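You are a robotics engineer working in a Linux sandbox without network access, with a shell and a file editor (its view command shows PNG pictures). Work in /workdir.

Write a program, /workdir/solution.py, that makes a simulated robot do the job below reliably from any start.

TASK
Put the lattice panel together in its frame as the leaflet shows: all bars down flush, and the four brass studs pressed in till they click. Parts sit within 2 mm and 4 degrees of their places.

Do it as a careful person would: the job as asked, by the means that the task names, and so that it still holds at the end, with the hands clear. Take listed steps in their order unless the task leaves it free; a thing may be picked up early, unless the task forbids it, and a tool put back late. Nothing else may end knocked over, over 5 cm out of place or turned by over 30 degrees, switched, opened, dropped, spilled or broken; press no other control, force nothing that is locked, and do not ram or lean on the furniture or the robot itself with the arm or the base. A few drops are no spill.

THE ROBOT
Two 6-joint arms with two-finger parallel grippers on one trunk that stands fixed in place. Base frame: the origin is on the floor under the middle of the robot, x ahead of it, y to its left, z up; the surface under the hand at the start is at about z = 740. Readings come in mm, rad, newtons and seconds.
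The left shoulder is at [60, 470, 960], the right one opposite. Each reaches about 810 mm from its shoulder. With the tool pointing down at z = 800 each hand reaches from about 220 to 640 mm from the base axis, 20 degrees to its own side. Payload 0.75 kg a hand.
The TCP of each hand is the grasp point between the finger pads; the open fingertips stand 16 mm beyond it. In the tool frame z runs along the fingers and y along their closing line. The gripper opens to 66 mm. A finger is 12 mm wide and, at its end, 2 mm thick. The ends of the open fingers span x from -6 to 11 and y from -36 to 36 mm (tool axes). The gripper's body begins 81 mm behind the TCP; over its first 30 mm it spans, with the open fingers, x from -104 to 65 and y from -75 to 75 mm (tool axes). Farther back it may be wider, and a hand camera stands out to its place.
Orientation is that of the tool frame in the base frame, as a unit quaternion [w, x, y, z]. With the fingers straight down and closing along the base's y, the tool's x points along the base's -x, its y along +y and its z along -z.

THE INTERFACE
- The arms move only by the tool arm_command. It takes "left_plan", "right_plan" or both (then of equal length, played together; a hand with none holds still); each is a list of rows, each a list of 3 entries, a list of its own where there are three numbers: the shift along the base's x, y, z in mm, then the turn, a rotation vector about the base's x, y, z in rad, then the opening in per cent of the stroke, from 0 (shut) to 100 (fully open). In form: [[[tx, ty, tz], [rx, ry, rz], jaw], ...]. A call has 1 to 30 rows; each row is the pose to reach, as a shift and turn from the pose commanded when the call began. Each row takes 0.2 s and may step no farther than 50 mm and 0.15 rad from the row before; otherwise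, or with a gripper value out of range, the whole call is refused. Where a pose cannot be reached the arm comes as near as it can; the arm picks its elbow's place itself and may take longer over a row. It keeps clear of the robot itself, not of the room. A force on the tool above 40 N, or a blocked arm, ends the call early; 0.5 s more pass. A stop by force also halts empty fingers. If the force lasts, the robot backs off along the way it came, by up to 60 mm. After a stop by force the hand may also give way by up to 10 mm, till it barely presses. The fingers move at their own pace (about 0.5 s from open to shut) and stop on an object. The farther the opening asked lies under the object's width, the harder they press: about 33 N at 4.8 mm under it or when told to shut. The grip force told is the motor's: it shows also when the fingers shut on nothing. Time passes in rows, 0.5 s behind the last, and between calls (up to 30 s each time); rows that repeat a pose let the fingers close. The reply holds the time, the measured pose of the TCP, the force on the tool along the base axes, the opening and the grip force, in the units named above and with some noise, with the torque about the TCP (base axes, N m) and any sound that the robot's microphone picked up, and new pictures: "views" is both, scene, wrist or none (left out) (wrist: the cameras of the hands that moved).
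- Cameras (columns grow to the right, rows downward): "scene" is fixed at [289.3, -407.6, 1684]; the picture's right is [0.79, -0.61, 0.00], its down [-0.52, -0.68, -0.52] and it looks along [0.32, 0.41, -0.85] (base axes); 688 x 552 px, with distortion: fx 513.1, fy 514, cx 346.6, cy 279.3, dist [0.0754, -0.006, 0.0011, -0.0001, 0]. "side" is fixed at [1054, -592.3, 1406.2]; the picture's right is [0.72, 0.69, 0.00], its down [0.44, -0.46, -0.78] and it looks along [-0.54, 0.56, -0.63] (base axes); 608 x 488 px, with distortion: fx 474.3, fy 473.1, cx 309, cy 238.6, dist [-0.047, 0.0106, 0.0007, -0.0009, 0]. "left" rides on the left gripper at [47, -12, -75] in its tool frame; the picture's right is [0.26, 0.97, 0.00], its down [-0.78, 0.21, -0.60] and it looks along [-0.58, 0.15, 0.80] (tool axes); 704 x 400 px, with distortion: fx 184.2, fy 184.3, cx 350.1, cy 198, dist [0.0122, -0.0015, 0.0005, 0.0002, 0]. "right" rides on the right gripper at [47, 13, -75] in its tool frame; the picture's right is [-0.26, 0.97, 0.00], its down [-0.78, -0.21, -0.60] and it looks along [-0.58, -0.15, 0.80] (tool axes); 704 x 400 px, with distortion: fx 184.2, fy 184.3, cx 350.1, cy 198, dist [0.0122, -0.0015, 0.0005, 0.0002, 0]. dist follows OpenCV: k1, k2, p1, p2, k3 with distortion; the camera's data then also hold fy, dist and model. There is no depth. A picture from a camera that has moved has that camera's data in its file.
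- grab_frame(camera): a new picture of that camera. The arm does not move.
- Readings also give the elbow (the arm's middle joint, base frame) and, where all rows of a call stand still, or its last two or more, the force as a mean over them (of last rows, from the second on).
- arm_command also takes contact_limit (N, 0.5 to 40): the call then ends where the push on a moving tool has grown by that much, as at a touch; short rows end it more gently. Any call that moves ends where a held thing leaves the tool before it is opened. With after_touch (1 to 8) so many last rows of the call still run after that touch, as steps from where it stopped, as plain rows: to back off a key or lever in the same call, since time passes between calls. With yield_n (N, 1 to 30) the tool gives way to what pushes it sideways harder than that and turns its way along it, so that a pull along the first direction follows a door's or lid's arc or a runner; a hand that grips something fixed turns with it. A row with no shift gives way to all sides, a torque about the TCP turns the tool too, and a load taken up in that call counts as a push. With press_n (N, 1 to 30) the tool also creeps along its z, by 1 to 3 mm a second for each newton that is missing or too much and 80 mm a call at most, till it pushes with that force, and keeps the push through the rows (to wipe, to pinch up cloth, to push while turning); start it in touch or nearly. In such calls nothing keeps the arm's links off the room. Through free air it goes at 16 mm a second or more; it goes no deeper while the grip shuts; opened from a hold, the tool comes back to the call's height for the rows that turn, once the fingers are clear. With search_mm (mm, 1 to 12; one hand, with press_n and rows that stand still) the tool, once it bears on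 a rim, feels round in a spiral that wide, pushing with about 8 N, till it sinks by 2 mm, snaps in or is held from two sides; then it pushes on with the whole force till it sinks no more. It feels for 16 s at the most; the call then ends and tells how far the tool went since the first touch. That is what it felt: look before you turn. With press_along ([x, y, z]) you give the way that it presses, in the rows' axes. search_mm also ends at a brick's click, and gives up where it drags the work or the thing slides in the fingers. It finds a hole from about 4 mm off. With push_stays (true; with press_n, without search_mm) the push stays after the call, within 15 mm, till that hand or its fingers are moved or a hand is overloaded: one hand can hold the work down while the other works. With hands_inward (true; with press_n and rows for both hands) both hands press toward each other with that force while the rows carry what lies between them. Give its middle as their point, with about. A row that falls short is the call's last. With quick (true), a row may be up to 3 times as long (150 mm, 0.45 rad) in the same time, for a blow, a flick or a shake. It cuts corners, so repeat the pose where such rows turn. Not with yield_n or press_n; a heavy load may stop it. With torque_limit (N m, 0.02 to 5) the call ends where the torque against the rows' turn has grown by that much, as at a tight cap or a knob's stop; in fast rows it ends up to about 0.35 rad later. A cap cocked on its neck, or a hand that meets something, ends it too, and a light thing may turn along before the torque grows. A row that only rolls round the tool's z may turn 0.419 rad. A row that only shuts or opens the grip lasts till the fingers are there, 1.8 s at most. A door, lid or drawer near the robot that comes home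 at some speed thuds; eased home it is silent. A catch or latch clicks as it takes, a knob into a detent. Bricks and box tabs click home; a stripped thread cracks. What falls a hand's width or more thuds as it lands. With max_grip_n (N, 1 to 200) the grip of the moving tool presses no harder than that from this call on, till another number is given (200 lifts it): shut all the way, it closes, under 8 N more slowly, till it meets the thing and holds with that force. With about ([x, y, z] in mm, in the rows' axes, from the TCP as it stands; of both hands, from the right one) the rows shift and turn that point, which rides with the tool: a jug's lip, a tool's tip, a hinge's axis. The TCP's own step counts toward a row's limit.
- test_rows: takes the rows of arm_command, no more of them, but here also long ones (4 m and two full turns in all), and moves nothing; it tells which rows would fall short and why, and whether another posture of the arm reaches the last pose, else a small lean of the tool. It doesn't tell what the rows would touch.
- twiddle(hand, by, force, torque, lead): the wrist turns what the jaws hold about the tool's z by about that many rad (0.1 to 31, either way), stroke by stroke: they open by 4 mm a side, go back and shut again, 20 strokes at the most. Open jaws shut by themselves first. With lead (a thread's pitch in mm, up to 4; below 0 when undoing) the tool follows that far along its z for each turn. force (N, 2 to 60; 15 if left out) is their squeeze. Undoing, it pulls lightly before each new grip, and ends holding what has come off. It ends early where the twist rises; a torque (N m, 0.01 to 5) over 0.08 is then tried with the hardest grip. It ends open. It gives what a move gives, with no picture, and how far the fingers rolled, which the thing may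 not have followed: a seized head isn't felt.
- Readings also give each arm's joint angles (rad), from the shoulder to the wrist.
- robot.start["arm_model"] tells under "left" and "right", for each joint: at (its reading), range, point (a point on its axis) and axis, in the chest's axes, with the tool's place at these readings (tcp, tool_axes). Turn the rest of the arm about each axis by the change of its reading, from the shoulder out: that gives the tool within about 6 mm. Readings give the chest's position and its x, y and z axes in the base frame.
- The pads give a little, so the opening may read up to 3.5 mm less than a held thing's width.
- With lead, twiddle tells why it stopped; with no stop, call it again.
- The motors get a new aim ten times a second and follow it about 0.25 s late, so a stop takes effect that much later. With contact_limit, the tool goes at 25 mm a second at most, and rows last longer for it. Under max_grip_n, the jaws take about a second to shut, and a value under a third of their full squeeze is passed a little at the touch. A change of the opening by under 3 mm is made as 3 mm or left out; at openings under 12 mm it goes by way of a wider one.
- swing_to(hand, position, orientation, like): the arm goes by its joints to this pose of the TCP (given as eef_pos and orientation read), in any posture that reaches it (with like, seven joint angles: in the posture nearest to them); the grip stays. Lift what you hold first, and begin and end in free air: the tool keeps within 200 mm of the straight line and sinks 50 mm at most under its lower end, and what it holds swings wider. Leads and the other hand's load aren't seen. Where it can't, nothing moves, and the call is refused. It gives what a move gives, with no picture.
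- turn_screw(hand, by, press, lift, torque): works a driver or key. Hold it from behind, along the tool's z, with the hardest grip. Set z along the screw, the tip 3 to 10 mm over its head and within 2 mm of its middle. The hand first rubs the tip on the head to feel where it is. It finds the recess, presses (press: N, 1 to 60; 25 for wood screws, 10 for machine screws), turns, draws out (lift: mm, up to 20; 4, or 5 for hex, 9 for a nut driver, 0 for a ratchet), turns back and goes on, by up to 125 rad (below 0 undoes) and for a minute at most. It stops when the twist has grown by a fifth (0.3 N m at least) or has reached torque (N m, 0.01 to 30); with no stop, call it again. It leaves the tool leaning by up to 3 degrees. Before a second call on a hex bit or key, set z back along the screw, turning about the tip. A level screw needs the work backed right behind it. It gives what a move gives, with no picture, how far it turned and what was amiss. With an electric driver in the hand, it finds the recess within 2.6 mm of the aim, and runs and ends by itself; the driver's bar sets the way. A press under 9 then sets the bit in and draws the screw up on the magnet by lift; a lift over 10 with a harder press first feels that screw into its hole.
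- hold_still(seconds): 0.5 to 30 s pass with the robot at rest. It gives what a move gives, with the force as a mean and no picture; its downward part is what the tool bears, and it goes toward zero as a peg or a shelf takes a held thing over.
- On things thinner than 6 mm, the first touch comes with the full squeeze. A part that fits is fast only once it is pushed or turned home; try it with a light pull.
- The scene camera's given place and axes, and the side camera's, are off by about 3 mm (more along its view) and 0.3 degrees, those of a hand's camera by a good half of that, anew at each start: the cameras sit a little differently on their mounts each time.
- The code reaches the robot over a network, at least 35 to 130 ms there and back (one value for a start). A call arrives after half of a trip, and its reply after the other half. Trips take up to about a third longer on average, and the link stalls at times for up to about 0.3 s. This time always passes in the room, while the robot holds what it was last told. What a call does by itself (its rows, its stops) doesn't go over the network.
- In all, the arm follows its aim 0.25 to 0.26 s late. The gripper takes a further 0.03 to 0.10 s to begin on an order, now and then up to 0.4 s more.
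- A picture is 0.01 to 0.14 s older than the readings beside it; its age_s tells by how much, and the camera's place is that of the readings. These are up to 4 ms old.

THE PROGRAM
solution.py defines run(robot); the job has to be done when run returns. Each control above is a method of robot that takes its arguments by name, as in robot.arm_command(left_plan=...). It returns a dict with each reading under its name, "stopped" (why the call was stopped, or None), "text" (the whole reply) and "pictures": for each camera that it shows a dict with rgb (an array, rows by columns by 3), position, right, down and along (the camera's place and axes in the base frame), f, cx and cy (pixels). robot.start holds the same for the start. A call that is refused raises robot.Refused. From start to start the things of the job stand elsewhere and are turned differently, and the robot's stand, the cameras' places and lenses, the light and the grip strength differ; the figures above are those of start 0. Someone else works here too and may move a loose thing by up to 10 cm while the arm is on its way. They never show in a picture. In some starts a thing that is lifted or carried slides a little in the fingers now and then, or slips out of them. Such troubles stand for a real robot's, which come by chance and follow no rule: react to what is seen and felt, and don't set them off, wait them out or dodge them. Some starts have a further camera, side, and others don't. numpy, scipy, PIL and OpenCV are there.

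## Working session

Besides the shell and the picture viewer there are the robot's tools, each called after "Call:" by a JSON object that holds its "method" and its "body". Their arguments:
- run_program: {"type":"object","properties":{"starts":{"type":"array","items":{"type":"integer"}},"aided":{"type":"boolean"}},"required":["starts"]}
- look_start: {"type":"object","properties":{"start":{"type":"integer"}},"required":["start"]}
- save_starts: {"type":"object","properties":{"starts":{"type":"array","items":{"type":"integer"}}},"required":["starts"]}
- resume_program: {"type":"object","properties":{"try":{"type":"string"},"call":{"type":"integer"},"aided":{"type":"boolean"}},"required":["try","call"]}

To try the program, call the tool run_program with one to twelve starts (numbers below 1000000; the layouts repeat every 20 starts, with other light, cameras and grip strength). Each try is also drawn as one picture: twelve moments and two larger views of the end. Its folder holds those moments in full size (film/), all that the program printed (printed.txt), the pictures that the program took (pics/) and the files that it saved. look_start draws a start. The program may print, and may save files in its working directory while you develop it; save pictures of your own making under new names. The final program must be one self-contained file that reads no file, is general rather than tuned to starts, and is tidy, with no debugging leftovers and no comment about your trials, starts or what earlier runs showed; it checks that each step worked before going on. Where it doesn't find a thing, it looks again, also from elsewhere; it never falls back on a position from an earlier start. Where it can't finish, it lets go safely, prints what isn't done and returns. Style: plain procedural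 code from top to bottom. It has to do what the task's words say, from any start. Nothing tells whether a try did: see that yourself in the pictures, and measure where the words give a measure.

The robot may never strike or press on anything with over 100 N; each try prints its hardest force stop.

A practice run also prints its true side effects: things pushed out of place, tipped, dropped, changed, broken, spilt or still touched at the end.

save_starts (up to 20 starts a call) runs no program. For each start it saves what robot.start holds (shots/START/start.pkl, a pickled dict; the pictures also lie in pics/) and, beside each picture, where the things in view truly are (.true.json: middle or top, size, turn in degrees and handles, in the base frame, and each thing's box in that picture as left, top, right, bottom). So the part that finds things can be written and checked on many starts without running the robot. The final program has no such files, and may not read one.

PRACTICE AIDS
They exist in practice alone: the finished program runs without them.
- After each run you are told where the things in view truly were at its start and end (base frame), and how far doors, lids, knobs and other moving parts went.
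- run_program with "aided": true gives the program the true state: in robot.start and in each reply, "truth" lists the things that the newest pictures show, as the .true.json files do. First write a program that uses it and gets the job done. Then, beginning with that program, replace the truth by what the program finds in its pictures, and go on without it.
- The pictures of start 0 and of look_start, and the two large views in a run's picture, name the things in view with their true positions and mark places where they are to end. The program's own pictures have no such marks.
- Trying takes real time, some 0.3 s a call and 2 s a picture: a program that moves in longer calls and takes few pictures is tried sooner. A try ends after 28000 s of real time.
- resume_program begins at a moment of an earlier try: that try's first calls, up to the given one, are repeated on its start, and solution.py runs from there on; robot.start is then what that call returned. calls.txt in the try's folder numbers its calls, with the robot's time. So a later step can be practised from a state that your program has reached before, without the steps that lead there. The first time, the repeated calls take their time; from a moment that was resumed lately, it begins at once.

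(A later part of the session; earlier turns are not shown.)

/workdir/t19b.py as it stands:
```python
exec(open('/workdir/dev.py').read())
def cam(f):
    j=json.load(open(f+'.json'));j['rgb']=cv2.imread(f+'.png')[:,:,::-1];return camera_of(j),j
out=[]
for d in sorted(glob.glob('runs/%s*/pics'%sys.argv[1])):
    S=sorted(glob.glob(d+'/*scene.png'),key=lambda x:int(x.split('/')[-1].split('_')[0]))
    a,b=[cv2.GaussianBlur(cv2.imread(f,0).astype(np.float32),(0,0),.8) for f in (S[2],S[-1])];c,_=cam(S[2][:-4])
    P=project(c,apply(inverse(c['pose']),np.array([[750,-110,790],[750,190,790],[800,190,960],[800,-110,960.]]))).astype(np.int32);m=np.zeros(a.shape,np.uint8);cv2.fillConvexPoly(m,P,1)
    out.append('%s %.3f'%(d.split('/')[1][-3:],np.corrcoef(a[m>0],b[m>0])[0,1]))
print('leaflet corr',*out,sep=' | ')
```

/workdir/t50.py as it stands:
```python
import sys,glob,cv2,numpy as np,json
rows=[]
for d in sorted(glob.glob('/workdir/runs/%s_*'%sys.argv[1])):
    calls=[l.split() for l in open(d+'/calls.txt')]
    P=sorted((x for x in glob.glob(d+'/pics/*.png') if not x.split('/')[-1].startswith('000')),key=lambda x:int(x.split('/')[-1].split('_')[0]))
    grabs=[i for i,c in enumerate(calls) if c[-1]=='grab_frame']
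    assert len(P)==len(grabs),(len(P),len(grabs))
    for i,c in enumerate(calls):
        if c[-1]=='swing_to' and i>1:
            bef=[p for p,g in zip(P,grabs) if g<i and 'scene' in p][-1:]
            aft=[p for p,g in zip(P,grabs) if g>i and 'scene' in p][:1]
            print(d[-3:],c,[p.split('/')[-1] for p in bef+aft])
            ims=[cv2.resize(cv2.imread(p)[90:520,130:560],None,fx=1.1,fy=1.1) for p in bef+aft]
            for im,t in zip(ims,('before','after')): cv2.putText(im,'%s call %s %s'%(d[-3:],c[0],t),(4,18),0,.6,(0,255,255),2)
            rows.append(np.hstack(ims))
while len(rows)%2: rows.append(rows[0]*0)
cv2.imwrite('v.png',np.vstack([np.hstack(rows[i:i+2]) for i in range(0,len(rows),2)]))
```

View /workdir/v.png

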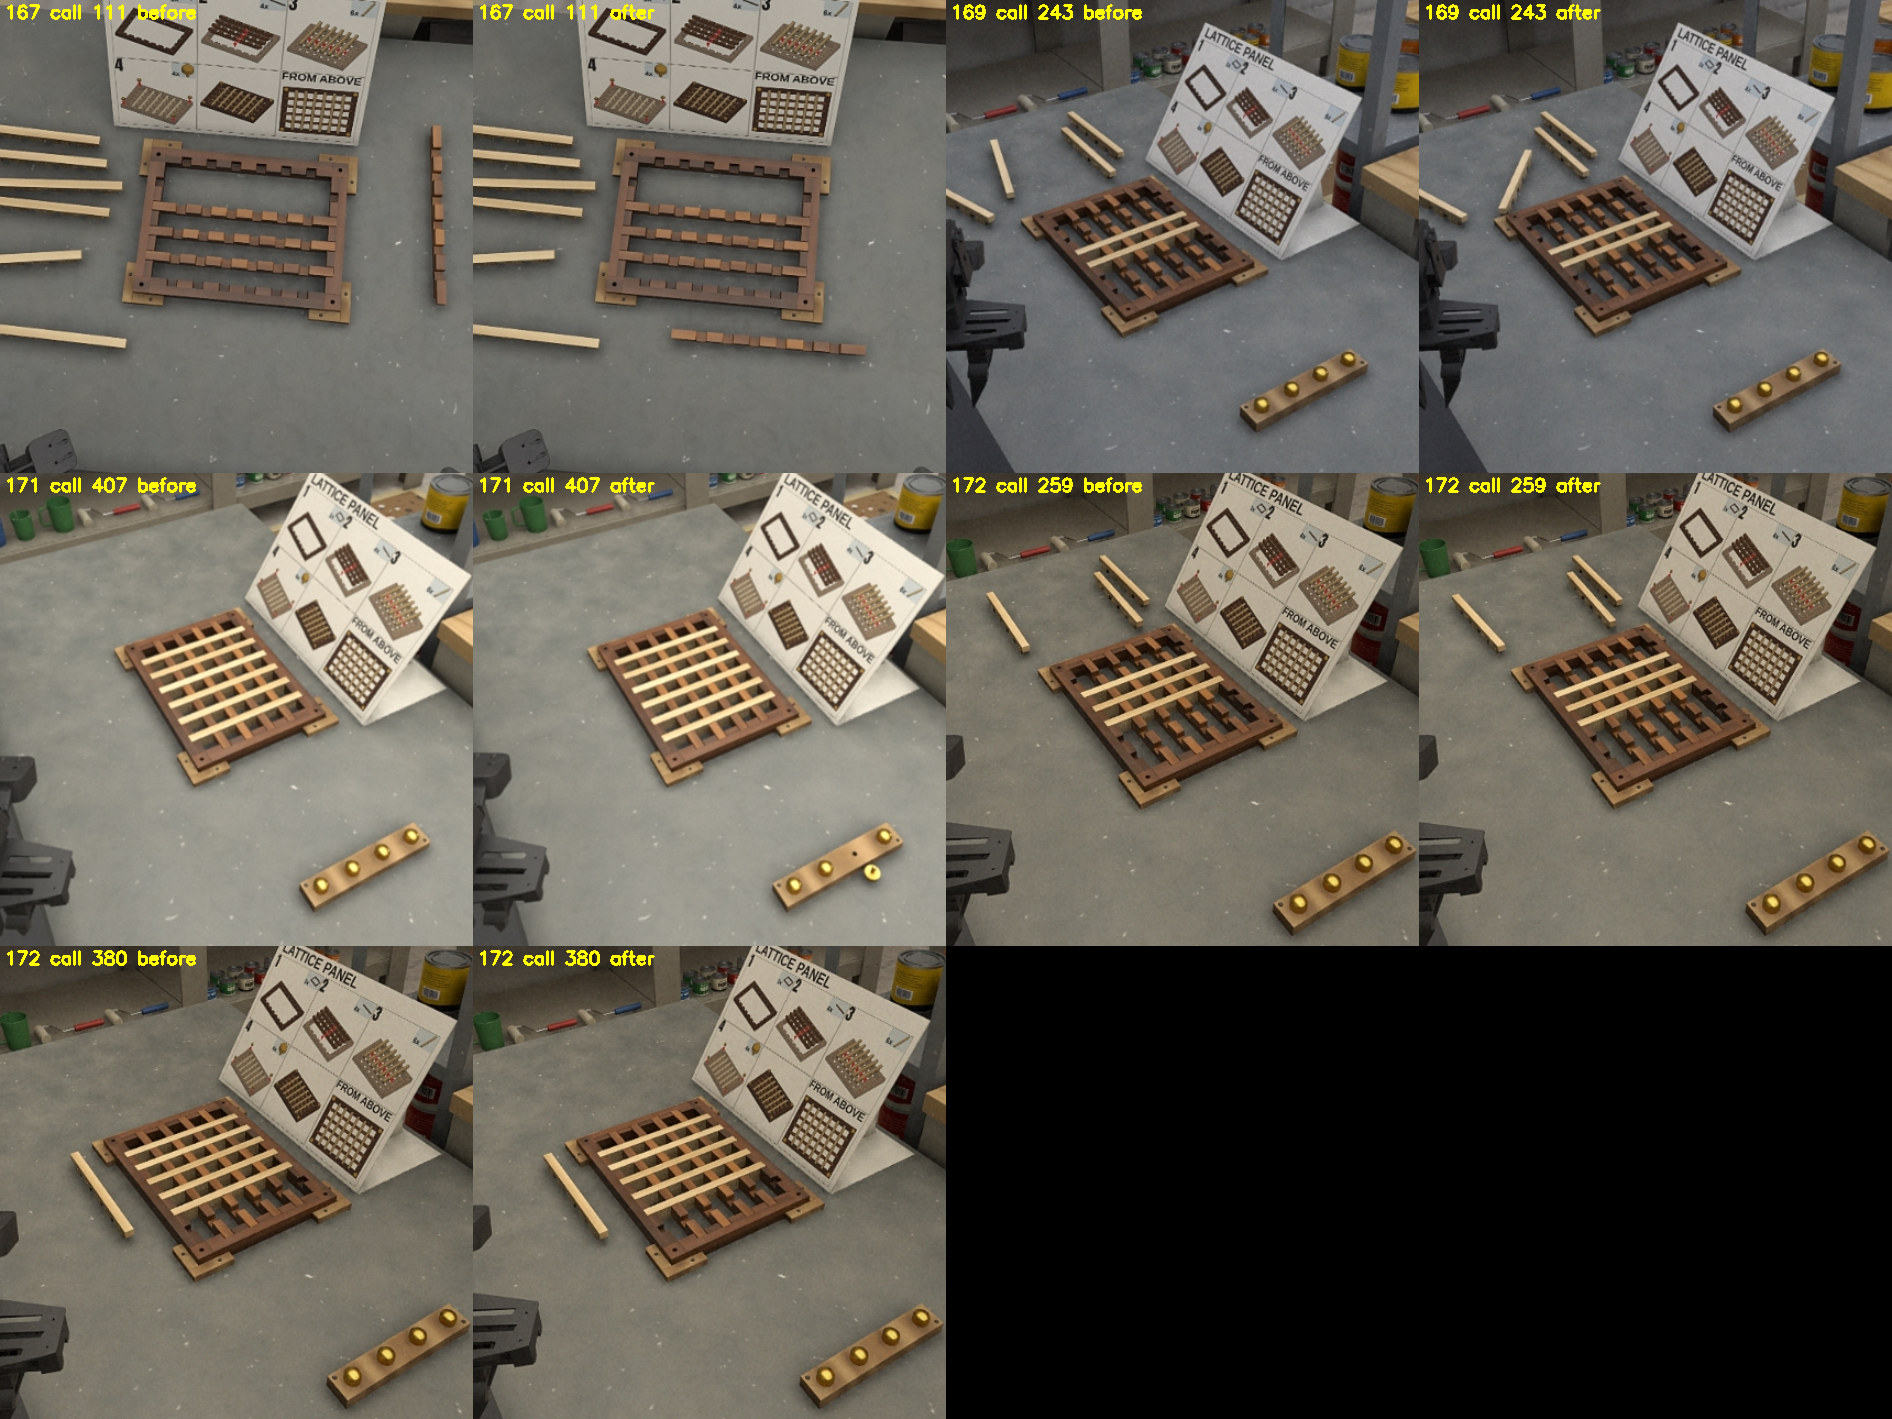

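Call:
{"method": "run_program", "body": {"starts": [176,177,178,179,180,181,182,183,184,185,186,187]}}

```text
start 176: the program ran to its end; ended at 1155 s after 668 calls; force stops 3, the hardest at 40 N; side effects: none; picture: runs/050_start176/film.png
truly, at the start (base frame, mm): long teak bar middle [635.0, -175.0, 752.0], turned 3.0 degrees; long teak bar middle [523.0, -215.0, 752.0], turned 1.0 degrees; long teak bar middle [593.0, -278.0, 752.0], turned -3.0 degrees; long teak bar middle [612.0, -325.0, 752.0], turned 3.0 degrees; short ash bar middle [435.0, 372.0, 752.0], turned -89.0 degrees; short ash bar middle [521.0, 426.0, 752.0], turned -93.0 degrees; short ash bar middle [564.0, 343.0, 752.0], turned -90.0 degrees; short ash bar middle [612.0, 359.0, 752.0], turned -92.0 degrees; short ash bar middle [660.0, 391.0, 752.0], turned -85.0 degrees; short ash bar middle [702.0, 385.0, 752.0], turned -88.0 degrees; brass stud middle [509.0, -380.0, 758.0], turned -90.0 degrees; brass stud middle [561.0, -380.0, 758.0], turned -90.0 degrees; brass stud middle [613.0, -380.0, 758.0], turned -90.0 degrees; brass stud middle [665.0, -380.0, 758.0], turned -90.0 degrees; lattice frame middle [572.0, 40.0, 752.0], turned -90.0 degrees
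truly, at the end (base frame, mm): long teak bar middle [509.0, 40.0, 752.0], turned 90.0 degrees; long teak bar middle [551.0, 40.0, 752.0], turned 90.0 degrees; long teak bar middle [635.0, 40.0, 752.0], turned 90.0 degrees; long teak bar middle [593.0, 40.0, 752.0], turned 90.0 degrees; short ash bar middle [572.0, 103.0, 752.0], turned 0.0 degrees; short ash bar middle [572.0, 145.0, 752.0], turned 0.0 degrees; short ash bar middle [572.0, 61.0, 752.0], turned 0.0 degrees; short ash bar middle [572.0, 19.0, 752.0], turned 0.0 degrees; short ash bar middle [572.0, -23.0, 752.0], turned 180.0 degrees; short ash bar middle [572.0, -65.0, 752.0], turned 180.0 degrees; brass stud middle [461.0, -113.0, 764.0], turned -15.0 degrees; brass stud middle [683.0, -113.0, 764.0], turned -15.0 degrees; brass stud middle [684.0, 193.0, 764.0], turned 2.0 degrees; brass stud middle [462.0, 193.0, 764.0], turned 15.0 degrees
Done: all bars are flush and the four studs have clicked.

start 177: the program ran to its end; ended at 1176 s after 626 calls; force stops 0; side effects: none; picture: runs/050_start177/film.png
truly, at the start (base frame, mm): long teak bar middle [612.0, -182.0, 752.0], turned 1.0 degrees; long teak bar middle [519.0, -221.0, 752.0], turned -3.0 degrees; long teak bar middle [575.0, -266.0, 752.0], turned -1.0 degrees; long teak bar middle [569.0, -316.0, 752.0], turned 3.0 degrees; short ash bar middle [394.0, 284.0, 752.0], turned -102.0 degrees; short ash bar middle [506.0, 419.0, 752.0], turned -92.0 degrees; short ash bar middle [559.0, 368.0, 752.0], turned -90.0 degrees; short ash bar middle [601.0, 343.0, 752.0], turned -94.0 degrees; short ash bar middle [668.0, 376.0, 752.0], turned -92.0 degrees; short ash bar middle [762.0, 394.0, 752.0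], turned -109.0 degrees; brass stud middle [509.0, -380.0, 758.0], turned -90.0 degrees; brass stud middle [561.0, -380.0, 758.0], turned -90.0 degrees; brass stud middle [613.0, -380.0, 758.0], turned -90.0 degrees; brass stud middle [665.0, -380.0, 758.0], turned -90.0 degrees; lattice frame middle [572.0, 40.0, 752.0], turned -90.0 degrees
truly, at the end (base frame, mm): long teak bar middle [509.0, 40.0, 752.0], turned 90.0 degrees; long teak bar middle [551.0, 40.0, 752.0], turned 90.0 degrees; long teak bar middle [635.0, 40.0, 752.0], turned 90.0 degrees; long teak bar middle [593.0, 40.0, 752.0], turned 90.0 degrees; short ash bar middle [572.0, 145.0, 752.0], turned 0.0 degrees; short ash bar middle [572.0, 61.0, 752.0], turned 180.0 degrees; short ash bar middle [572.0, 103.0, 752.0], turned 180.0 degrees; short ash bar middle [572.0, 19.0, 752.0], turned 0.0 degrees; short ash bar middle [572.0, -23.0, 752.0], turned 0.0 degrees; short ash bar middle [572.0, -65.0, 752.0], turned 0.0 degrees; brass stud middle [461.0, -112.0, 764.0], turned -17.0 degrees; brass stud middle [684.0, 193.0, 764.0], turned -76.0 degrees; brass stud middle [462.0, 194.0, 764.0], turned -103.0 degrees; brass stud middle [683.0, -113.0, 764.0], turned -105.0 degrees
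Done: all bars are flush and the four studs have clicked.

start 178: the program ran to its end; ended at 1135 s after 622 calls; force stops 0; side effects: none; picture: runs/050_start178/film.png
truly, at the start (base frame, mm): long teak bar middle [613.0, -182.0, 752.0], turned -1.0 degrees; long teak bar middle [588.0, -228.0, 752.0], turned -3.0 degrees; long teak bar middle [591.0, -269.0, 752.0], turned -2.0 degrees; long teak bar middle [594.0, -326.0, 752.0], turned -5.0 degrees; short ash bar middle [381.0, 286.0, 752.0], turned -92.0 degrees; short ash bar middle [474.0, 357.0, 752.0], turned -97.0 degrees; short ash bar middle [534.0, 382.0, 752.0], turned -82.0 degrees; short ash bar middle [592.0, 338.0, 752.0], turned -96.0 degrees; short ash bar middle [638.0, 369.0, 752.0], turned -92.0 degrees; short ash bar middle [737.0, 386.0, 752.0], turned -61.0 degrees; brass stud middle [509.0, -380.0, 758.0], turned -90.0 degrees; brass stud middle [561.0, -380.0, 758.0], turned -90.0 degrees; brass stud middle [613.0, -380.0, 758.0], turned -90.0 degrees; brass stud middle [665.0, -380.0, 758.0], turned -90.0 degrees; lattice frame middle [572.0, 40.0, 752.0], turned -90.0 degrees
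truly, at the end (base frame, mm): long teak bar middle [508.0, 40.0, 752.0], turned 90.0 degrees; long teak bar middle [634.0, 39.0, 752.0], turned 90.0 degrees; long teak bar middle [592.0, 39.0, 752.0], turned 90.0 degrees; long teak bar middle [550.0, 39.0, 752.0], turned 90.0 degrees; short ash bar middle [572.0, 144.0, 752.0], turned 0.0 degrees; short ash bar middle [572.0, 102.0, 752.0], turned 180.0 degrees; short ash bar middle [571.0, 60.0, 752.0], turned 0.0 degrees; short ash bar middle [571.0, 18.0, 752.0], turned 0.0 degrees; short ash bar middle [571.0, -24.0, 752.0], turned 180.0 degrees; short ash bar middle [571.0, -66.0, 752.0], turned 180.0 degrees; brass stud middle [460.0, -113.0, 764.0], turned -30.0 degrees; brass stud middle [682.0, 192.0, 764.0], turned -15.0 degrees; brass stud middle [460.0, 193.0, 764.0], turned -105.0 degrees; brass stud middle [682.0, -114.0, 764.0], turned -31.0 degrees
Done: all bars are flush and the four studs have clicked.

start 179: the program ran to its end; ended at 1066 s after 589 calls; force stops 0; side effects: none; picture: runs/050_start179/film.png
truly, at the start (base frame, mm): long teak bar middle [685.0, -189.0, 752.0], turned -1.0 degrees; long teak bar middle [609.0, -239.0, 752.0], turned -1.0 degrees; long teak bar middle [600.0, -273.0, 752.0], turned 1.0 degrees; long teak bar middle [583.0, -320.0, 752.0], turned -4.0 degrees; short ash bar middle [362.0, 331.0, 752.0], turned -112.0 degrees; short ash bar middle [458.0, 388.0, 752.0], turned -87.0 degrees; short ash bar middle [541.0, 359.0, 752.0], turned -70.0 degrees; short ash bar middle [614.0, 388.0, 752.0], turned -89.0 degrees; short ash bar middle [654.0, 360.0, 752.0], turned -93.0 degrees; short ash bar middle [706.0, 373.0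, 752.0], turned -92.0 degrees; brass stud middle [509.0, -380.0, 758.0], turned -90.0 degrees; brass stud middle [561.0, -380.0, 758.0], turned -90.0 degrees; brass stud middle [613.0, -380.0, 758.0], turned -90.0 degrees; brass stud middle [665.0, -380.0, 758.0], turned -90.0 degrees; lattice frame middle [572.0, 40.0, 752.0], turned -90.0 degrees
truly, at the end (base frame, mm): long teak bar middle [509.0, 40.0, 752.0], turned 90.0 degrees; long teak bar middle [635.0, 40.0, 752.0], turned 90.0 degrees; long teak bar middle [551.0, 40.0, 752.0], turned 90.0 degrees; long teak bar middle [593.0, 40.0, 752.0], turned 90.0 degrees; short ash bar middle [572.0, 145.0, 752.0], turned 0.0 degrees; short ash bar middle [572.0, 103.0, 752.0], turned 0.0 degrees; short ash bar middle [572.0, 19.0, 752.0], turned 0.0 degrees; short ash bar middle [572.0, 61.0, 752.0], turned 0.0 degrees; short ash bar middle [572.0, -23.0, 752.0], turned 180.0 degrees; short ash bar middle [572.0, -65.0, 752.0], turned 180.0 degrees; brass stud middle [461.0, -113.0, 764.0], turned -90.0 degrees; brass stud middle [683.0, -113.0, 764.0], turned -22.0 degrees; brass stud middle [462.0, 193.0, 764.0], turned -90.0 degrees; brass stud middle [684.0, 193.0, 764.0], turned 18.0 degrees
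Done: all bars are flush and the four studs have clicked.

start 180: the program ran to its end; ended at 1086 s after 584 calls; force stops 0; side effects: none; picture: runs/050_start180/film.png
truly, at the start (base frame, mm): long teak bar middle [702.0, -189.0, 752.0], turned 3.0 degrees; long teak bar middle [606.0, -230.0, 752.0], turned -1.0 degrees; long teak bar middle [622.0, -280.0, 752.0], turned -2.0 degrees; long teak bar middle [629.0, -328.0, 752.0], turned -4.0 degrees; short ash bar middle [369.0, 285.0, 752.0], turned -75.0 degrees; short ash bar middle [491.0, 403.0, 752.0], turned -85.0 degrees; short ash bar middle [563.0, 361.0, 752.0], turned -95.0 degrees; short ash bar middle [612.0, 410.0, 752.0], turned -93.0 degrees; short ash bar middle [656.0, 396.0, 752.0], turned -91.0 degrees; short ash bar middle [692.0, 386.0, 752.0], turned -90.0 degrees; brass stud middle [509.0, -380.0, 758.0], turned -90.0 degrees; brass stud middle [561.0, -380.0, 758.0], turned -90.0 degrees; brass stud middle [613.0, -380.0, 758.0], turned -90.0 degrees; brass stud middle [665.0, -380.0, 758.0], turned -90.0 degrees; tool tray middle [395.0, -700.0, 757.0], turned -90.0 degrees; pocket level middle [467.0, -700.0, 760.0], turned -87.0 degrees
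truly, at the end (base frame, mm): long teak bar middle [509.0, 40.0, 752.0], turned 90.0 degrees; long teak bar middle [550.0, 40.0, 752.0], turned 90.0 degrees; long teak bar middle [634.0, 40.0, 752.0], turned 90.0 degrees; long teak bar middle [592.0, 40.0, 752.0], turned 90.0 degrees; short ash bar middle [571.0, 145.0, 752.0], turned 0.0 degrees; short ash bar middle [571.0, 103.0, 752.0], turned 0.0 degrees; short ash bar middle [572.0, 19.0, 752.0], turned 0.0 degrees; short ash bar middle [572.0, 61.0, 752.0], turned 0.0 degrees; short ash bar middle [572.0, -23.0, 752.0], turned 180.0 degrees; short ash bar middle [572.0, -65.0, 752.0], turned 180.0 degrees; brass stud middle [461.0, -112.0, 764.0], turned -15.0 degrees; brass stud middle [683.0, 194.0, 764.0], turned -2.0 degrees; brass stud middle [461.0, 194.0, 764.0], turned 16.0 degrees; brass stud middle [683.0, -112.0, 764.0], turned -29.0 degrees
Done: all bars are flush and the four studs have clicked.

start 181: the program ran to its end; ended at 1047 s after 576 calls; force stops 0; side effects: none; picture: runs/050_start181/film.png
truly, at the start (base frame, mm): long teak bar middle [537.0, -182.0, 752.0], turned -2.0 degrees; long teak bar middle [616.0, -230.0, 752.0], turned -4.0 degrees; long teak bar middle [568.0, -280.0, 752.0], turned -3.0 degrees; long teak bar middle [611.0, -327.0, 752.0], turned 3.0 degrees; short ash bar middle [385.0, 338.0, 752.0], turned -121.0 degrees; short ash bar middle [513.0, 415.0, 752.0], turned -84.0 degrees; short ash bar middle [573.0, 403.0, 752.0], turned -89.0 degrees; short ash bar middle [610.0, 363.0, 752.0], turned -91.0 degrees; short ash bar middle [647.0, 366.0, 752.0], turned -88.0 degrees; short ash bar middle [710.0, 386.0, 752.0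], turned -103.0 degrees; brass stud middle [509.0, -380.0, 758.0], turned -90.0 degrees; brass stud middle [561.0, -380.0, 758.0], turned -90.0 degrees; brass stud middle [613.0, -380.0, 758.0], turned -90.0 degrees; brass stud middle [665.0, -380.0, 758.0], turned -90.0 degrees; tool tray middle [395.0, -700.0, 757.0], turned -90.0 degrees; pocket level middle [467.0, -700.0, 760.0], turned -87.0 degrees
truly, at the end (base frame, mm): long teak bar middle [551.0, 40.0, 752.0], turned 90.0 degrees; long teak bar middle [509.0, 40.0, 752.0], turned 90.0 degrees; long teak bar middle [635.0, 40.0, 752.0], turned 90.0 degrees; long teak bar middle [593.0, 40.0, 752.0], turned 90.0 degrees; short ash bar middle [572.0, 103.0, 752.0], turned -180.0 degrees; short ash bar middle [572.0, 61.0, 752.0], turned 0.0 degrees; short ash bar middle [572.0, 19.0, 752.0], turned 0.0 degrees; short ash bar middle [571.0, 145.0, 752.0], turned 0.0 degrees; short ash bar middle [572.0, -23.0, 752.0], turned -180.0 degrees; short ash bar middle [572.0, -65.0, 752.0], turned 0.0 degrees; brass stud middle [461.0, -113.0, 764.0], turned -14.0 degrees; brass stud middle [683.0, -113.0, 764.0], turned -16.0 degrees; brass stud middle [682.0, 193.0, 764.0], turned 1.0 degrees; brass stud middle [460.0, 193.0, 764.0], turned 44.0 degrees
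Done: all bars are flush and the four studs have clicked.

start 182: the program ran to its end; ended at 1111 s after 588 calls; force stops 0; side effects: none; picture: runs/050_start182/film.png
truly, at the start (base frame, mm): long teak bar middle [605.0, -189.0, 752.0], turned -1.0 degrees; long teak bar middle [550.0, -237.0, 752.0], turned 0.0 degrees; long teak bar middle [612.0, -274.0, 752.0], turned 0.0 degrees; long teak bar middle [629.0, -329.0, 752.0], turned -2.0 degrees; short ash bar middle [437.0, 404.0, 752.0], turned -115.0 degrees; short ash bar middle [523.0, 422.0, 752.0], turned -94.0 degrees; short ash bar middle [564.0, 364.0, 752.0], turned -90.0 degrees; short ash bar middle [606.0, 379.0, 752.0], turned -97.0 degrees; short ash bar middle [664.0, 355.0, 752.0], turned -87.0 degrees; short ash bar middle [702.0, 376.0, 752.0], turned -89.0 degrees; brass stud middle [509.0, -380.0, 758.0], turned -90.0 degrees; brass stud middle [561.0, -380.0, 758.0], turned -90.0 degrees; brass stud middle [613.0, -380.0, 758.0], turned -90.0 degrees; brass stud middle [665.0, -380.0, 758.0], turned -90.0 degrees; lattice frame middle [572.0, 40.0, 752.0], turned -90.0 degrees
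truly, at the end (base frame, mm): long teak bar middle [509.0, 40.0, 752.0], turned 90.0 degrees; long teak bar middle [551.0, 40.0, 752.0], turned 90.0 degrees; long teak bar middle [635.0, 40.0, 752.0], turned 90.0 degrees; long teak bar middle [593.0, 40.0, 752.0], turned 90.0 degrees; short ash bar middle [572.0, 61.0, 752.0], turned 180.0 degrees; short ash bar middle [573.0, 145.0, 752.0], turned 180.0 degrees; short ash bar middle [572.0, 19.0, 752.0], turned 0.0 degrees; short ash bar middle [572.0, 103.0, 752.0], turned 0.0 degrees; short ash bar middle [572.0, -23.0, 752.0], turned 180.0 degrees; short ash bar middle [572.0, -65.0, 752.0], turned 180.0 degrees; brass stud middle [461.0, -113.0, 764.0], turned -15.0 degrees; brass stud middle [683.0, -113.0, 764.0], turned -16.0 degrees; brass stud middle [462.0, 193.0, 764.0], turned 15.0 degrees; brass stud middle [684.0, 193.0, 764.0], turned 14.0 degrees
Done: all bars are flush and the four studs have clicked.

start 183: the program ran to its end; ended at 1033 s after 583 calls; force stops 0; side effects: none; picture: runs/050_start183/film.png
truly, at the start (base frame, mm): long teak bar middle [604.0, -181.0, 752.0], turned -3.0 degrees; long teak bar middle [585.0, -221.0, 752.0], turned 1.0 degrees; long teak bar middle [586.0, -265.0, 752.0], turned 0.0 degrees; long teak bar middle [620.0, -320.0, 752.0], turned 3.0 degrees; short ash bar middle [448.0, 380.0, 752.0], turned -77.0 degrees; short ash bar middle [533.0, 421.0, 752.0], turned -89.0 degrees; short ash bar middle [576.0, 347.0, 752.0], turned -91.0 degrees; short ash bar middle [612.0, 370.0, 752.0], turned -90.0 degrees; short ash bar middle [649.0, 353.0, 752.0], turned -93.0 degrees; short ash bar middle [702.0, 376.0, 752.0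], turned -89.0 degrees; brass stud middle [509.0, -380.0, 758.0], turned -90.0 degrees; brass stud middle [561.0, -380.0, 758.0], turned -90.0 degrees; brass stud middle [613.0, -380.0, 758.0], turned -90.0 degrees; brass stud middle [665.0, -380.0, 758.0], turned -90.0 degrees; tool tray middle [395.0, -700.0, 757.0], turned -90.0 degrees; pocket level middle [467.0, -700.0, 760.0], turned -87.0 degrees
truly, at the end (base frame, mm): long teak bar middle [509.0, 40.0, 752.0], turned 90.0 degrees; long teak bar middle [551.0, 40.0, 752.0], turned 90.0 degrees; long teak bar middle [635.0, 39.0, 752.0], turned 90.0 degrees; long teak bar middle [593.0, 39.0, 752.0], turned 90.0 degrees; short ash bar middle [572.0, 102.0, 752.0], turned 0.0 degrees; short ash bar middle [572.0, 144.0, 752.0], turned 0.0 degrees; short ash bar middle [572.0, 60.0, 752.0], turned 0.0 degrees; short ash bar middle [572.0, 18.0, 752.0], turned 0.0 degrees; short ash bar middle [572.0, -24.0, 752.0], turned 180.0 degrees; short ash bar middle [572.0, -66.0, 752.0], turned 180.0 degrees; brass stud middle [461.0, -114.0, 764.0], turned -31.0 degrees; brass stud middle [683.0, -114.0, 764.0], turned -15.0 degrees; brass stud middle [461.0, 192.0, 764.0], turned -88.0 degrees; brass stud middle [683.0, 192.0, 764.0], turned -1.0 degrees
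Done: all bars are flush and the four studs have clicked.

start 184: the program ran to its end; ended at 1058 s after 593 calls; force stops 0; side effects: none; picture: runs/050_start184/film.png
truly, at the start (base frame, mm): long teak bar middle [611.0, -187.0, 752.0], turned 2.0 degrees; long teak bar middle [582.0, -228.0, 752.0], turned 0.0 degrees; long teak bar middle [624.0, -277.0, 752.0], turned -1.0 degrees; long teak bar middle [595.0, -321.0, 752.0], turned -2.0 degrees; short ash bar middle [427.0, 374.0, 752.0], turned -80.0 degrees; short ash bar middle [491.0, 385.0, 752.0], turned -91.0 degrees; short ash bar middle [554.0, 401.0, 752.0], turned -82.0 degrees; short ash bar middle [619.0, 363.0, 752.0], turned -91.0 degrees; short ash bar middle [656.0, 364.0, 752.0], turned -91.0 degrees; short ash bar middle [726.0, 386.0, 752.0], turned -81.0 degrees; brass stud middle [509.0, -380.0, 758.0], turned -90.0 degrees; brass stud middle [561.0, -380.0, 758.0], turned -90.0 degrees; brass stud middle [613.0, -380.0, 758.0], turned -90.0 degrees; brass stud middle [665.0, -380.0, 758.0], turned -90.0 degrees; tool tray middle [395.0, -700.0, 757.0], turned -90.0 degrees; pocket level middle [467.0, -700.0, 760.0], turned -87.0 degrees
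truly, at the end (base frame, mm): long teak bar middle [508.0, 39.0, 752.0], turned 90.0 degrees; long teak bar middle [550.0, 40.0, 752.0], turned 90.0 degrees; long teak bar middle [634.0, 40.0, 752.0], turned 90.0 degrees; long teak bar middle [592.0, 40.0, 752.0], turned 90.0 degrees; short ash bar middle [571.0, 144.0, 752.0], turned 180.0 degrees; short ash bar middle [571.0, 103.0, 752.0], turned 0.0 degrees; short ash bar middle [572.0, 61.0, 752.0], turned 0.0 degrees; short ash bar middle [571.0, 19.0, 752.0], turned 0.0 degrees; short ash bar middle [571.0, -23.0, 752.0], turned 180.0 degrees; short ash bar middle [571.0, -65.0, 752.0], turned 180.0 degrees; brass stud middle [460.0, -113.0, 764.0], turned -89.0 degrees; brass stud middle [683.0, 192.0, 764.0], turned -62.0 degrees; brass stud middle [461.0, 193.0, 764.0], turned 15.0 degrees; brass stud middle [682.0, -114.0, 764.0], turned -27.0 degrees
Done: all bars are flush and the four studs have clicked.

start 185: the program ran to its end; ended at 1034 s after 586 calls; force stops 0; side effects: none; picture: runs/050_start185/film.png
truly, at the start (base frame, mm): long teak bar middle [577.0, -180.0, 752.0], turned 1.0 degrees; long teak bar middle [590.0, -223.0, 752.0], turned -1.0 degrees; long teak bar middle [477.0, -272.0, 752.0], turned -4.0 degrees; long teak bar middle [648.0, -321.0, 752.0], turned 2.0 degrees; short ash bar middle [363.0, 343.0, 752.0], turned -65.0 degrees; short ash bar middle [488.0, 355.0, 752.0], turned -97.0 degrees; short ash bar middle [546.0, 381.0, 752.0], turned -96.0 degrees; short ash bar middle [623.0, 415.0, 752.0], turned -89.0 degrees; short ash bar middle [656.0, 364.0, 752.0], turned -91.0 degrees; short ash bar middle [709.0, 424.0, 752.0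], turned -89.0 degrees; brass stud middle [509.0, -380.0, 758.0], turned -90.0 degrees; brass stud middle [561.0, -380.0, 758.0], turned -90.0 degrees; brass stud middle [613.0, -380.0, 758.0], turned -90.0 degrees; brass stud middle [665.0, -380.0, 758.0], turned -90.0 degrees; lattice frame middle [572.0, 40.0, 752.0], turned -90.0 degrees
truly, at the end (base frame, mm): long teak bar middle [509.0, 40.0, 752.0], turned 90.0 degrees; long teak bar middle [635.0, 40.0, 752.0], turned 90.0 degrees; long teak bar middle [551.0, 40.0, 752.0], turned 90.0 degrees; long teak bar middle [593.0, 40.0, 752.0], turned 90.0 degrees; short ash bar middle [572.0, 145.0, 752.0], turned 0.0 degrees; short ash bar middle [572.0, 103.0, 752.0], turned 0.0 degrees; short ash bar middle [572.0, 19.0, 752.0], turned 0.0 degrees; short ash bar middle [572.0, 61.0, 752.0], turned 0.0 degrees; short ash bar middle [572.0, -23.0, 752.0], turned -180.0 degrees; short ash bar middle [572.0, -65.0, 752.0], turned -180.0 degrees; brass stud middle [461.0, -113.0, 764.0], turned -25.0 degrees; brass stud middle [683.0, -113.0, 764.0], turned -31.0 degrees; brass stud middle [461.0, 193.0, 764.0], turned -76.0 degrees; brass stud middle [683.0, 193.0, 764.0], turned 12.0 degrees
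Done: all bars are flush and the four studs have clicked.

start 186: the program ran to its end; ended at 1112 s after 579 calls; force stops 0; side effects: none; picture: runs/050_start186/film.png
truly, at the start (base frame, mm): long teak bar middle [674.0, -183.0, 752.0], turned -5.0 degrees; long teak bar middle [632.0, -231.0, 752.0], turned 1.0 degrees; long teak bar middle [598.0, -269.0, 752.0], turned 0.0 degrees; long teak bar middle [568.0, -308.0, 752.0], turned -1.0 degrees; short ash bar middle [370.0, 310.0, 752.0], turned -112.0 degrees; short ash bar middle [477.0, 351.0, 752.0], turned -84.0 degrees; short ash bar middle [539.0, 332.0, 752.0], turned -96.0 degrees; short ash bar middle [589.0, 398.0, 752.0], turned -87.0 degrees; short ash bar middle [645.0, 354.0, 752.0], turned -89.0 degrees; short ash bar middle [686.0, 354.0, 752.0], turned -85.0 degrees; brass stud middle [509.0, -380.0, 758.0], turned -90.0 degrees; brass stud middle [561.0, -380.0, 758.0], turned -90.0 degrees; brass stud middle [613.0, -380.0, 758.0], turned -90.0 degrees; brass stud middle [665.0, -380.0, 758.0], turned -90.0 degrees; tool tray middle [395.0, -700.0, 757.0], turned -90.0 degrees; pocket level middle [467.0, -700.0, 760.0], turned -87.0 degrees
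truly, at the end (base frame, mm): long teak bar middle [508.0, 39.0, 752.0], turned 90.0 degrees; long teak bar middle [592.0, 39.0, 752.0], turned 90.0 degrees; long teak bar middle [550.0, 39.0, 752.0], turned 90.0 degrees; long teak bar middle [634.0, 39.0, 752.0], turned 90.0 degrees; short ash bar middle [572.0, 144.0, 752.0], turned 0.0 degrees; short ash bar middle [571.0, 60.0, 752.0], turned 0.0 degrees; short ash bar middle [571.0, 18.0, 752.0], turned 0.0 degrees; short ash bar middle [571.0, 102.0, 752.0], turned 0.0 degrees; short ash bar middle [571.0, -24.0, 752.0], turned 180.0 degrees; short ash bar middle [571.0, -66.0, 752.0], turned 180.0 degrees; brass stud middle [460.0, -114.0, 764.0], turned -29.0 degrees; brass stud middle [682.0, 192.0, 764.0], turned -1.0 degrees; brass stud middle [460.0, 192.0, 764.0], turned -91.0 degrees; brass stud middle [682.0, -114.0, 764.0], turned -105.0 degrees
Done: all bars are flush and the four studs have clicked.

start 187: the program ran to its end; ended at 1109 s after 584 calls; force stops 0; side effects: none; picture: runs/050_start187/film.png
truly, at the start (base frame, mm): long teak bar middle [638.0, -182.0, 752.0], turned 0.0 degrees; long teak bar middle [605.0, -237.0, 752.0], turned 2.0 degrees; long teak bar middle [625.0, -278.0, 752.0], turned 3.0 degrees; long teak bar middle [603.0, -325.0, 752.0], turned -3.0 degrees; short ash bar middle [368.0, 316.0, 752.0], turned -91.0 degrees; short ash bar middle [483.0, 405.0, 752.0], turned -81.0 degrees; short ash bar middle [576.0, 372.0, 752.0], turned -91.0 degrees; short ash bar middle [614.0, 356.0, 752.0], turned -86.0 degrees; short ash bar middle [658.0, 387.0, 752.0], turned -90.0 degrees; short ash bar middle [700.0, 405.0, 752.0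], turned -92.0 degrees; brass stud middle [509.0, -380.0, 758.0], turned -90.0 degrees; brass stud middle [561.0, -380.0, 758.0], turned -90.0 degrees; brass stud middle [613.0, -380.0, 758.0], turned -90.0 degrees; brass stud middle [665.0, -380.0, 758.0], turned -90.0 degrees; lattice frame middle [572.0, 40.0, 752.0], turned -90.0 degrees
truly, at the end (base frame, mm): long teak bar middle [509.0, 41.0, 752.0], turned 90.0 degrees; long teak bar middle [551.0, 40.0, 752.0], turned 90.0 degrees; long teak bar middle [593.0, 40.0, 752.0], turned 90.0 degrees; long teak bar middle [635.0, 40.0, 752.0], turned 90.0 degrees; short ash bar middle [572.0, 145.0, 752.0], turned 180.0 degrees; short ash bar middle [572.0, 19.0, 752.0], turned 0.0 degrees; short ash bar middle [572.0, 61.0, 752.0], turned 180.0 degrees; short ash bar middle [572.0, 103.0, 752.0], turned 0.0 degrees; short ash bar middle [572.0, -23.0, 752.0], turned 0.0 degrees; short ash bar middle [572.0, -65.0, 752.0], turned 180.0 degrees; brass stud middle [461.0, -112.0, 764.0], turned -104.0 degrees; brass stud middle [683.0, -113.0, 764.0], turned -151.0 degrees; brass stud middle [684.0, 193.0, 764.0], turned 0.0 degrees; brass stud middle [462.0, 194.0, 764.0], turned -89.0 degrees
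Done: all bars are flush and the four studs have clicked.
```

```bash
cd /workdir; python3 t19b.py 050; sed -i 's/aft=\[p for p,g in zip(P,grabs) if g>i and .scene. in p\]\[:1\]/aft=([p for p,g in zip(P,grabs) if g>i and "scene" in p] or bef)[:1]/' t50.py; python3 t50.py 050; md5sum solution.py runs/049_start164/solution.py runs/050_start187/solution.py; tail -40 runs/050_start176/calls.txt | tr '\n' ';' | cut -c1-1200
```

```text
leaflet corr | 176 1.000 | 177 1.000 | 178 1.000 | 179 0.999 | 180 1.000 | 181 1.000 | 182 0.999 | 183 1.000 | 184 0.999 | 185 0.999 | 186 1.000 | 187 0.770
176 ['108', '219.2', 's', 'swing_to'] ['117_scene.png', '139_scene.png']
176 ['111', '222.7', 's', 'swing_to'] ['117_scene.png', '139_scene.png']
176 ['122', '240.7', 's', 'swing_to'] ['139_scene.png', '150_scene.png']
177 ['208', '393.7', 's', 'swing_to'] ['229_scene.png', '245_scene.png']
177 ['312', '586.8', 's', 'swing_to'] ['338_scene.png', '355_scene.png']
177 ['332', '625.1', 's', 'swing_to'] ['356_scene.png', '375_scene.png']
178 ['234', '465.8', 's', 'swing_to'] ['256_scene.png', '275_scene.png']
186 ['103', '225.3', 's', 'swing_to'] ['112_scene.png', '131_scene.png']
187 ['292', '571.6', 's', 'swing_to'] ['320_scene.png', '336_scene.png']
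c44762deb0bc69f4e9a9a68ece22b7b8  solution.py
c44762deb0bc69f4e9a9a68ece22b7b8  runs/049_start164/solution.py
c44762deb0bc69f4e9a9a68ece22b7b8  runs/050_start187/solution.py
629 1095.0 s arm_command;630 1100.1 s arm_command;631 1100.2 s grab_frame;632 1104.9 s arm_command;633 1104.9 s grab_frame;634 1106.4 s arm_command;635 1107.5 s arm_command;636 1108.9 s arm_command;637 1110.0 s arm_command;638 1111.2 s arm_command;639 1112.3 s arm_command;640 1113.5 s arm_command;641 1114.7 s arm_command;642 1116.0 s arm_command;643 1117.4 s arm_command;644 1121.9 s arm_command;645 1123.3 s arm_command;646 1123.3 s grab_frame;647 1126.2 s arm_command;648 1127.4 s arm_command;649 1128.5 s arm_command;650 1129.7 s arm_command;651 1130.8 s arm_command;652 1132.1 s arm_command;653 1133.8 s arm_command;654 1135.0 s arm_command;655 1136.1 s arm_command;656 1137.5 s arm_command;657 1138.8 s arm_command;658 1140.2 s arm_command;659 1140.2 s grab_frame;660 1142.2 s arm_command;661 1143.3 s arm_command;662 1144.7 s arm_command;663 1145.8 s arm_command;664 1147.0 s arm_command;665 1147.9 s arm_command;666 1149.2 s arm_command;667 1150.7 s arm_command;668 1154.7 s arm_command;
```

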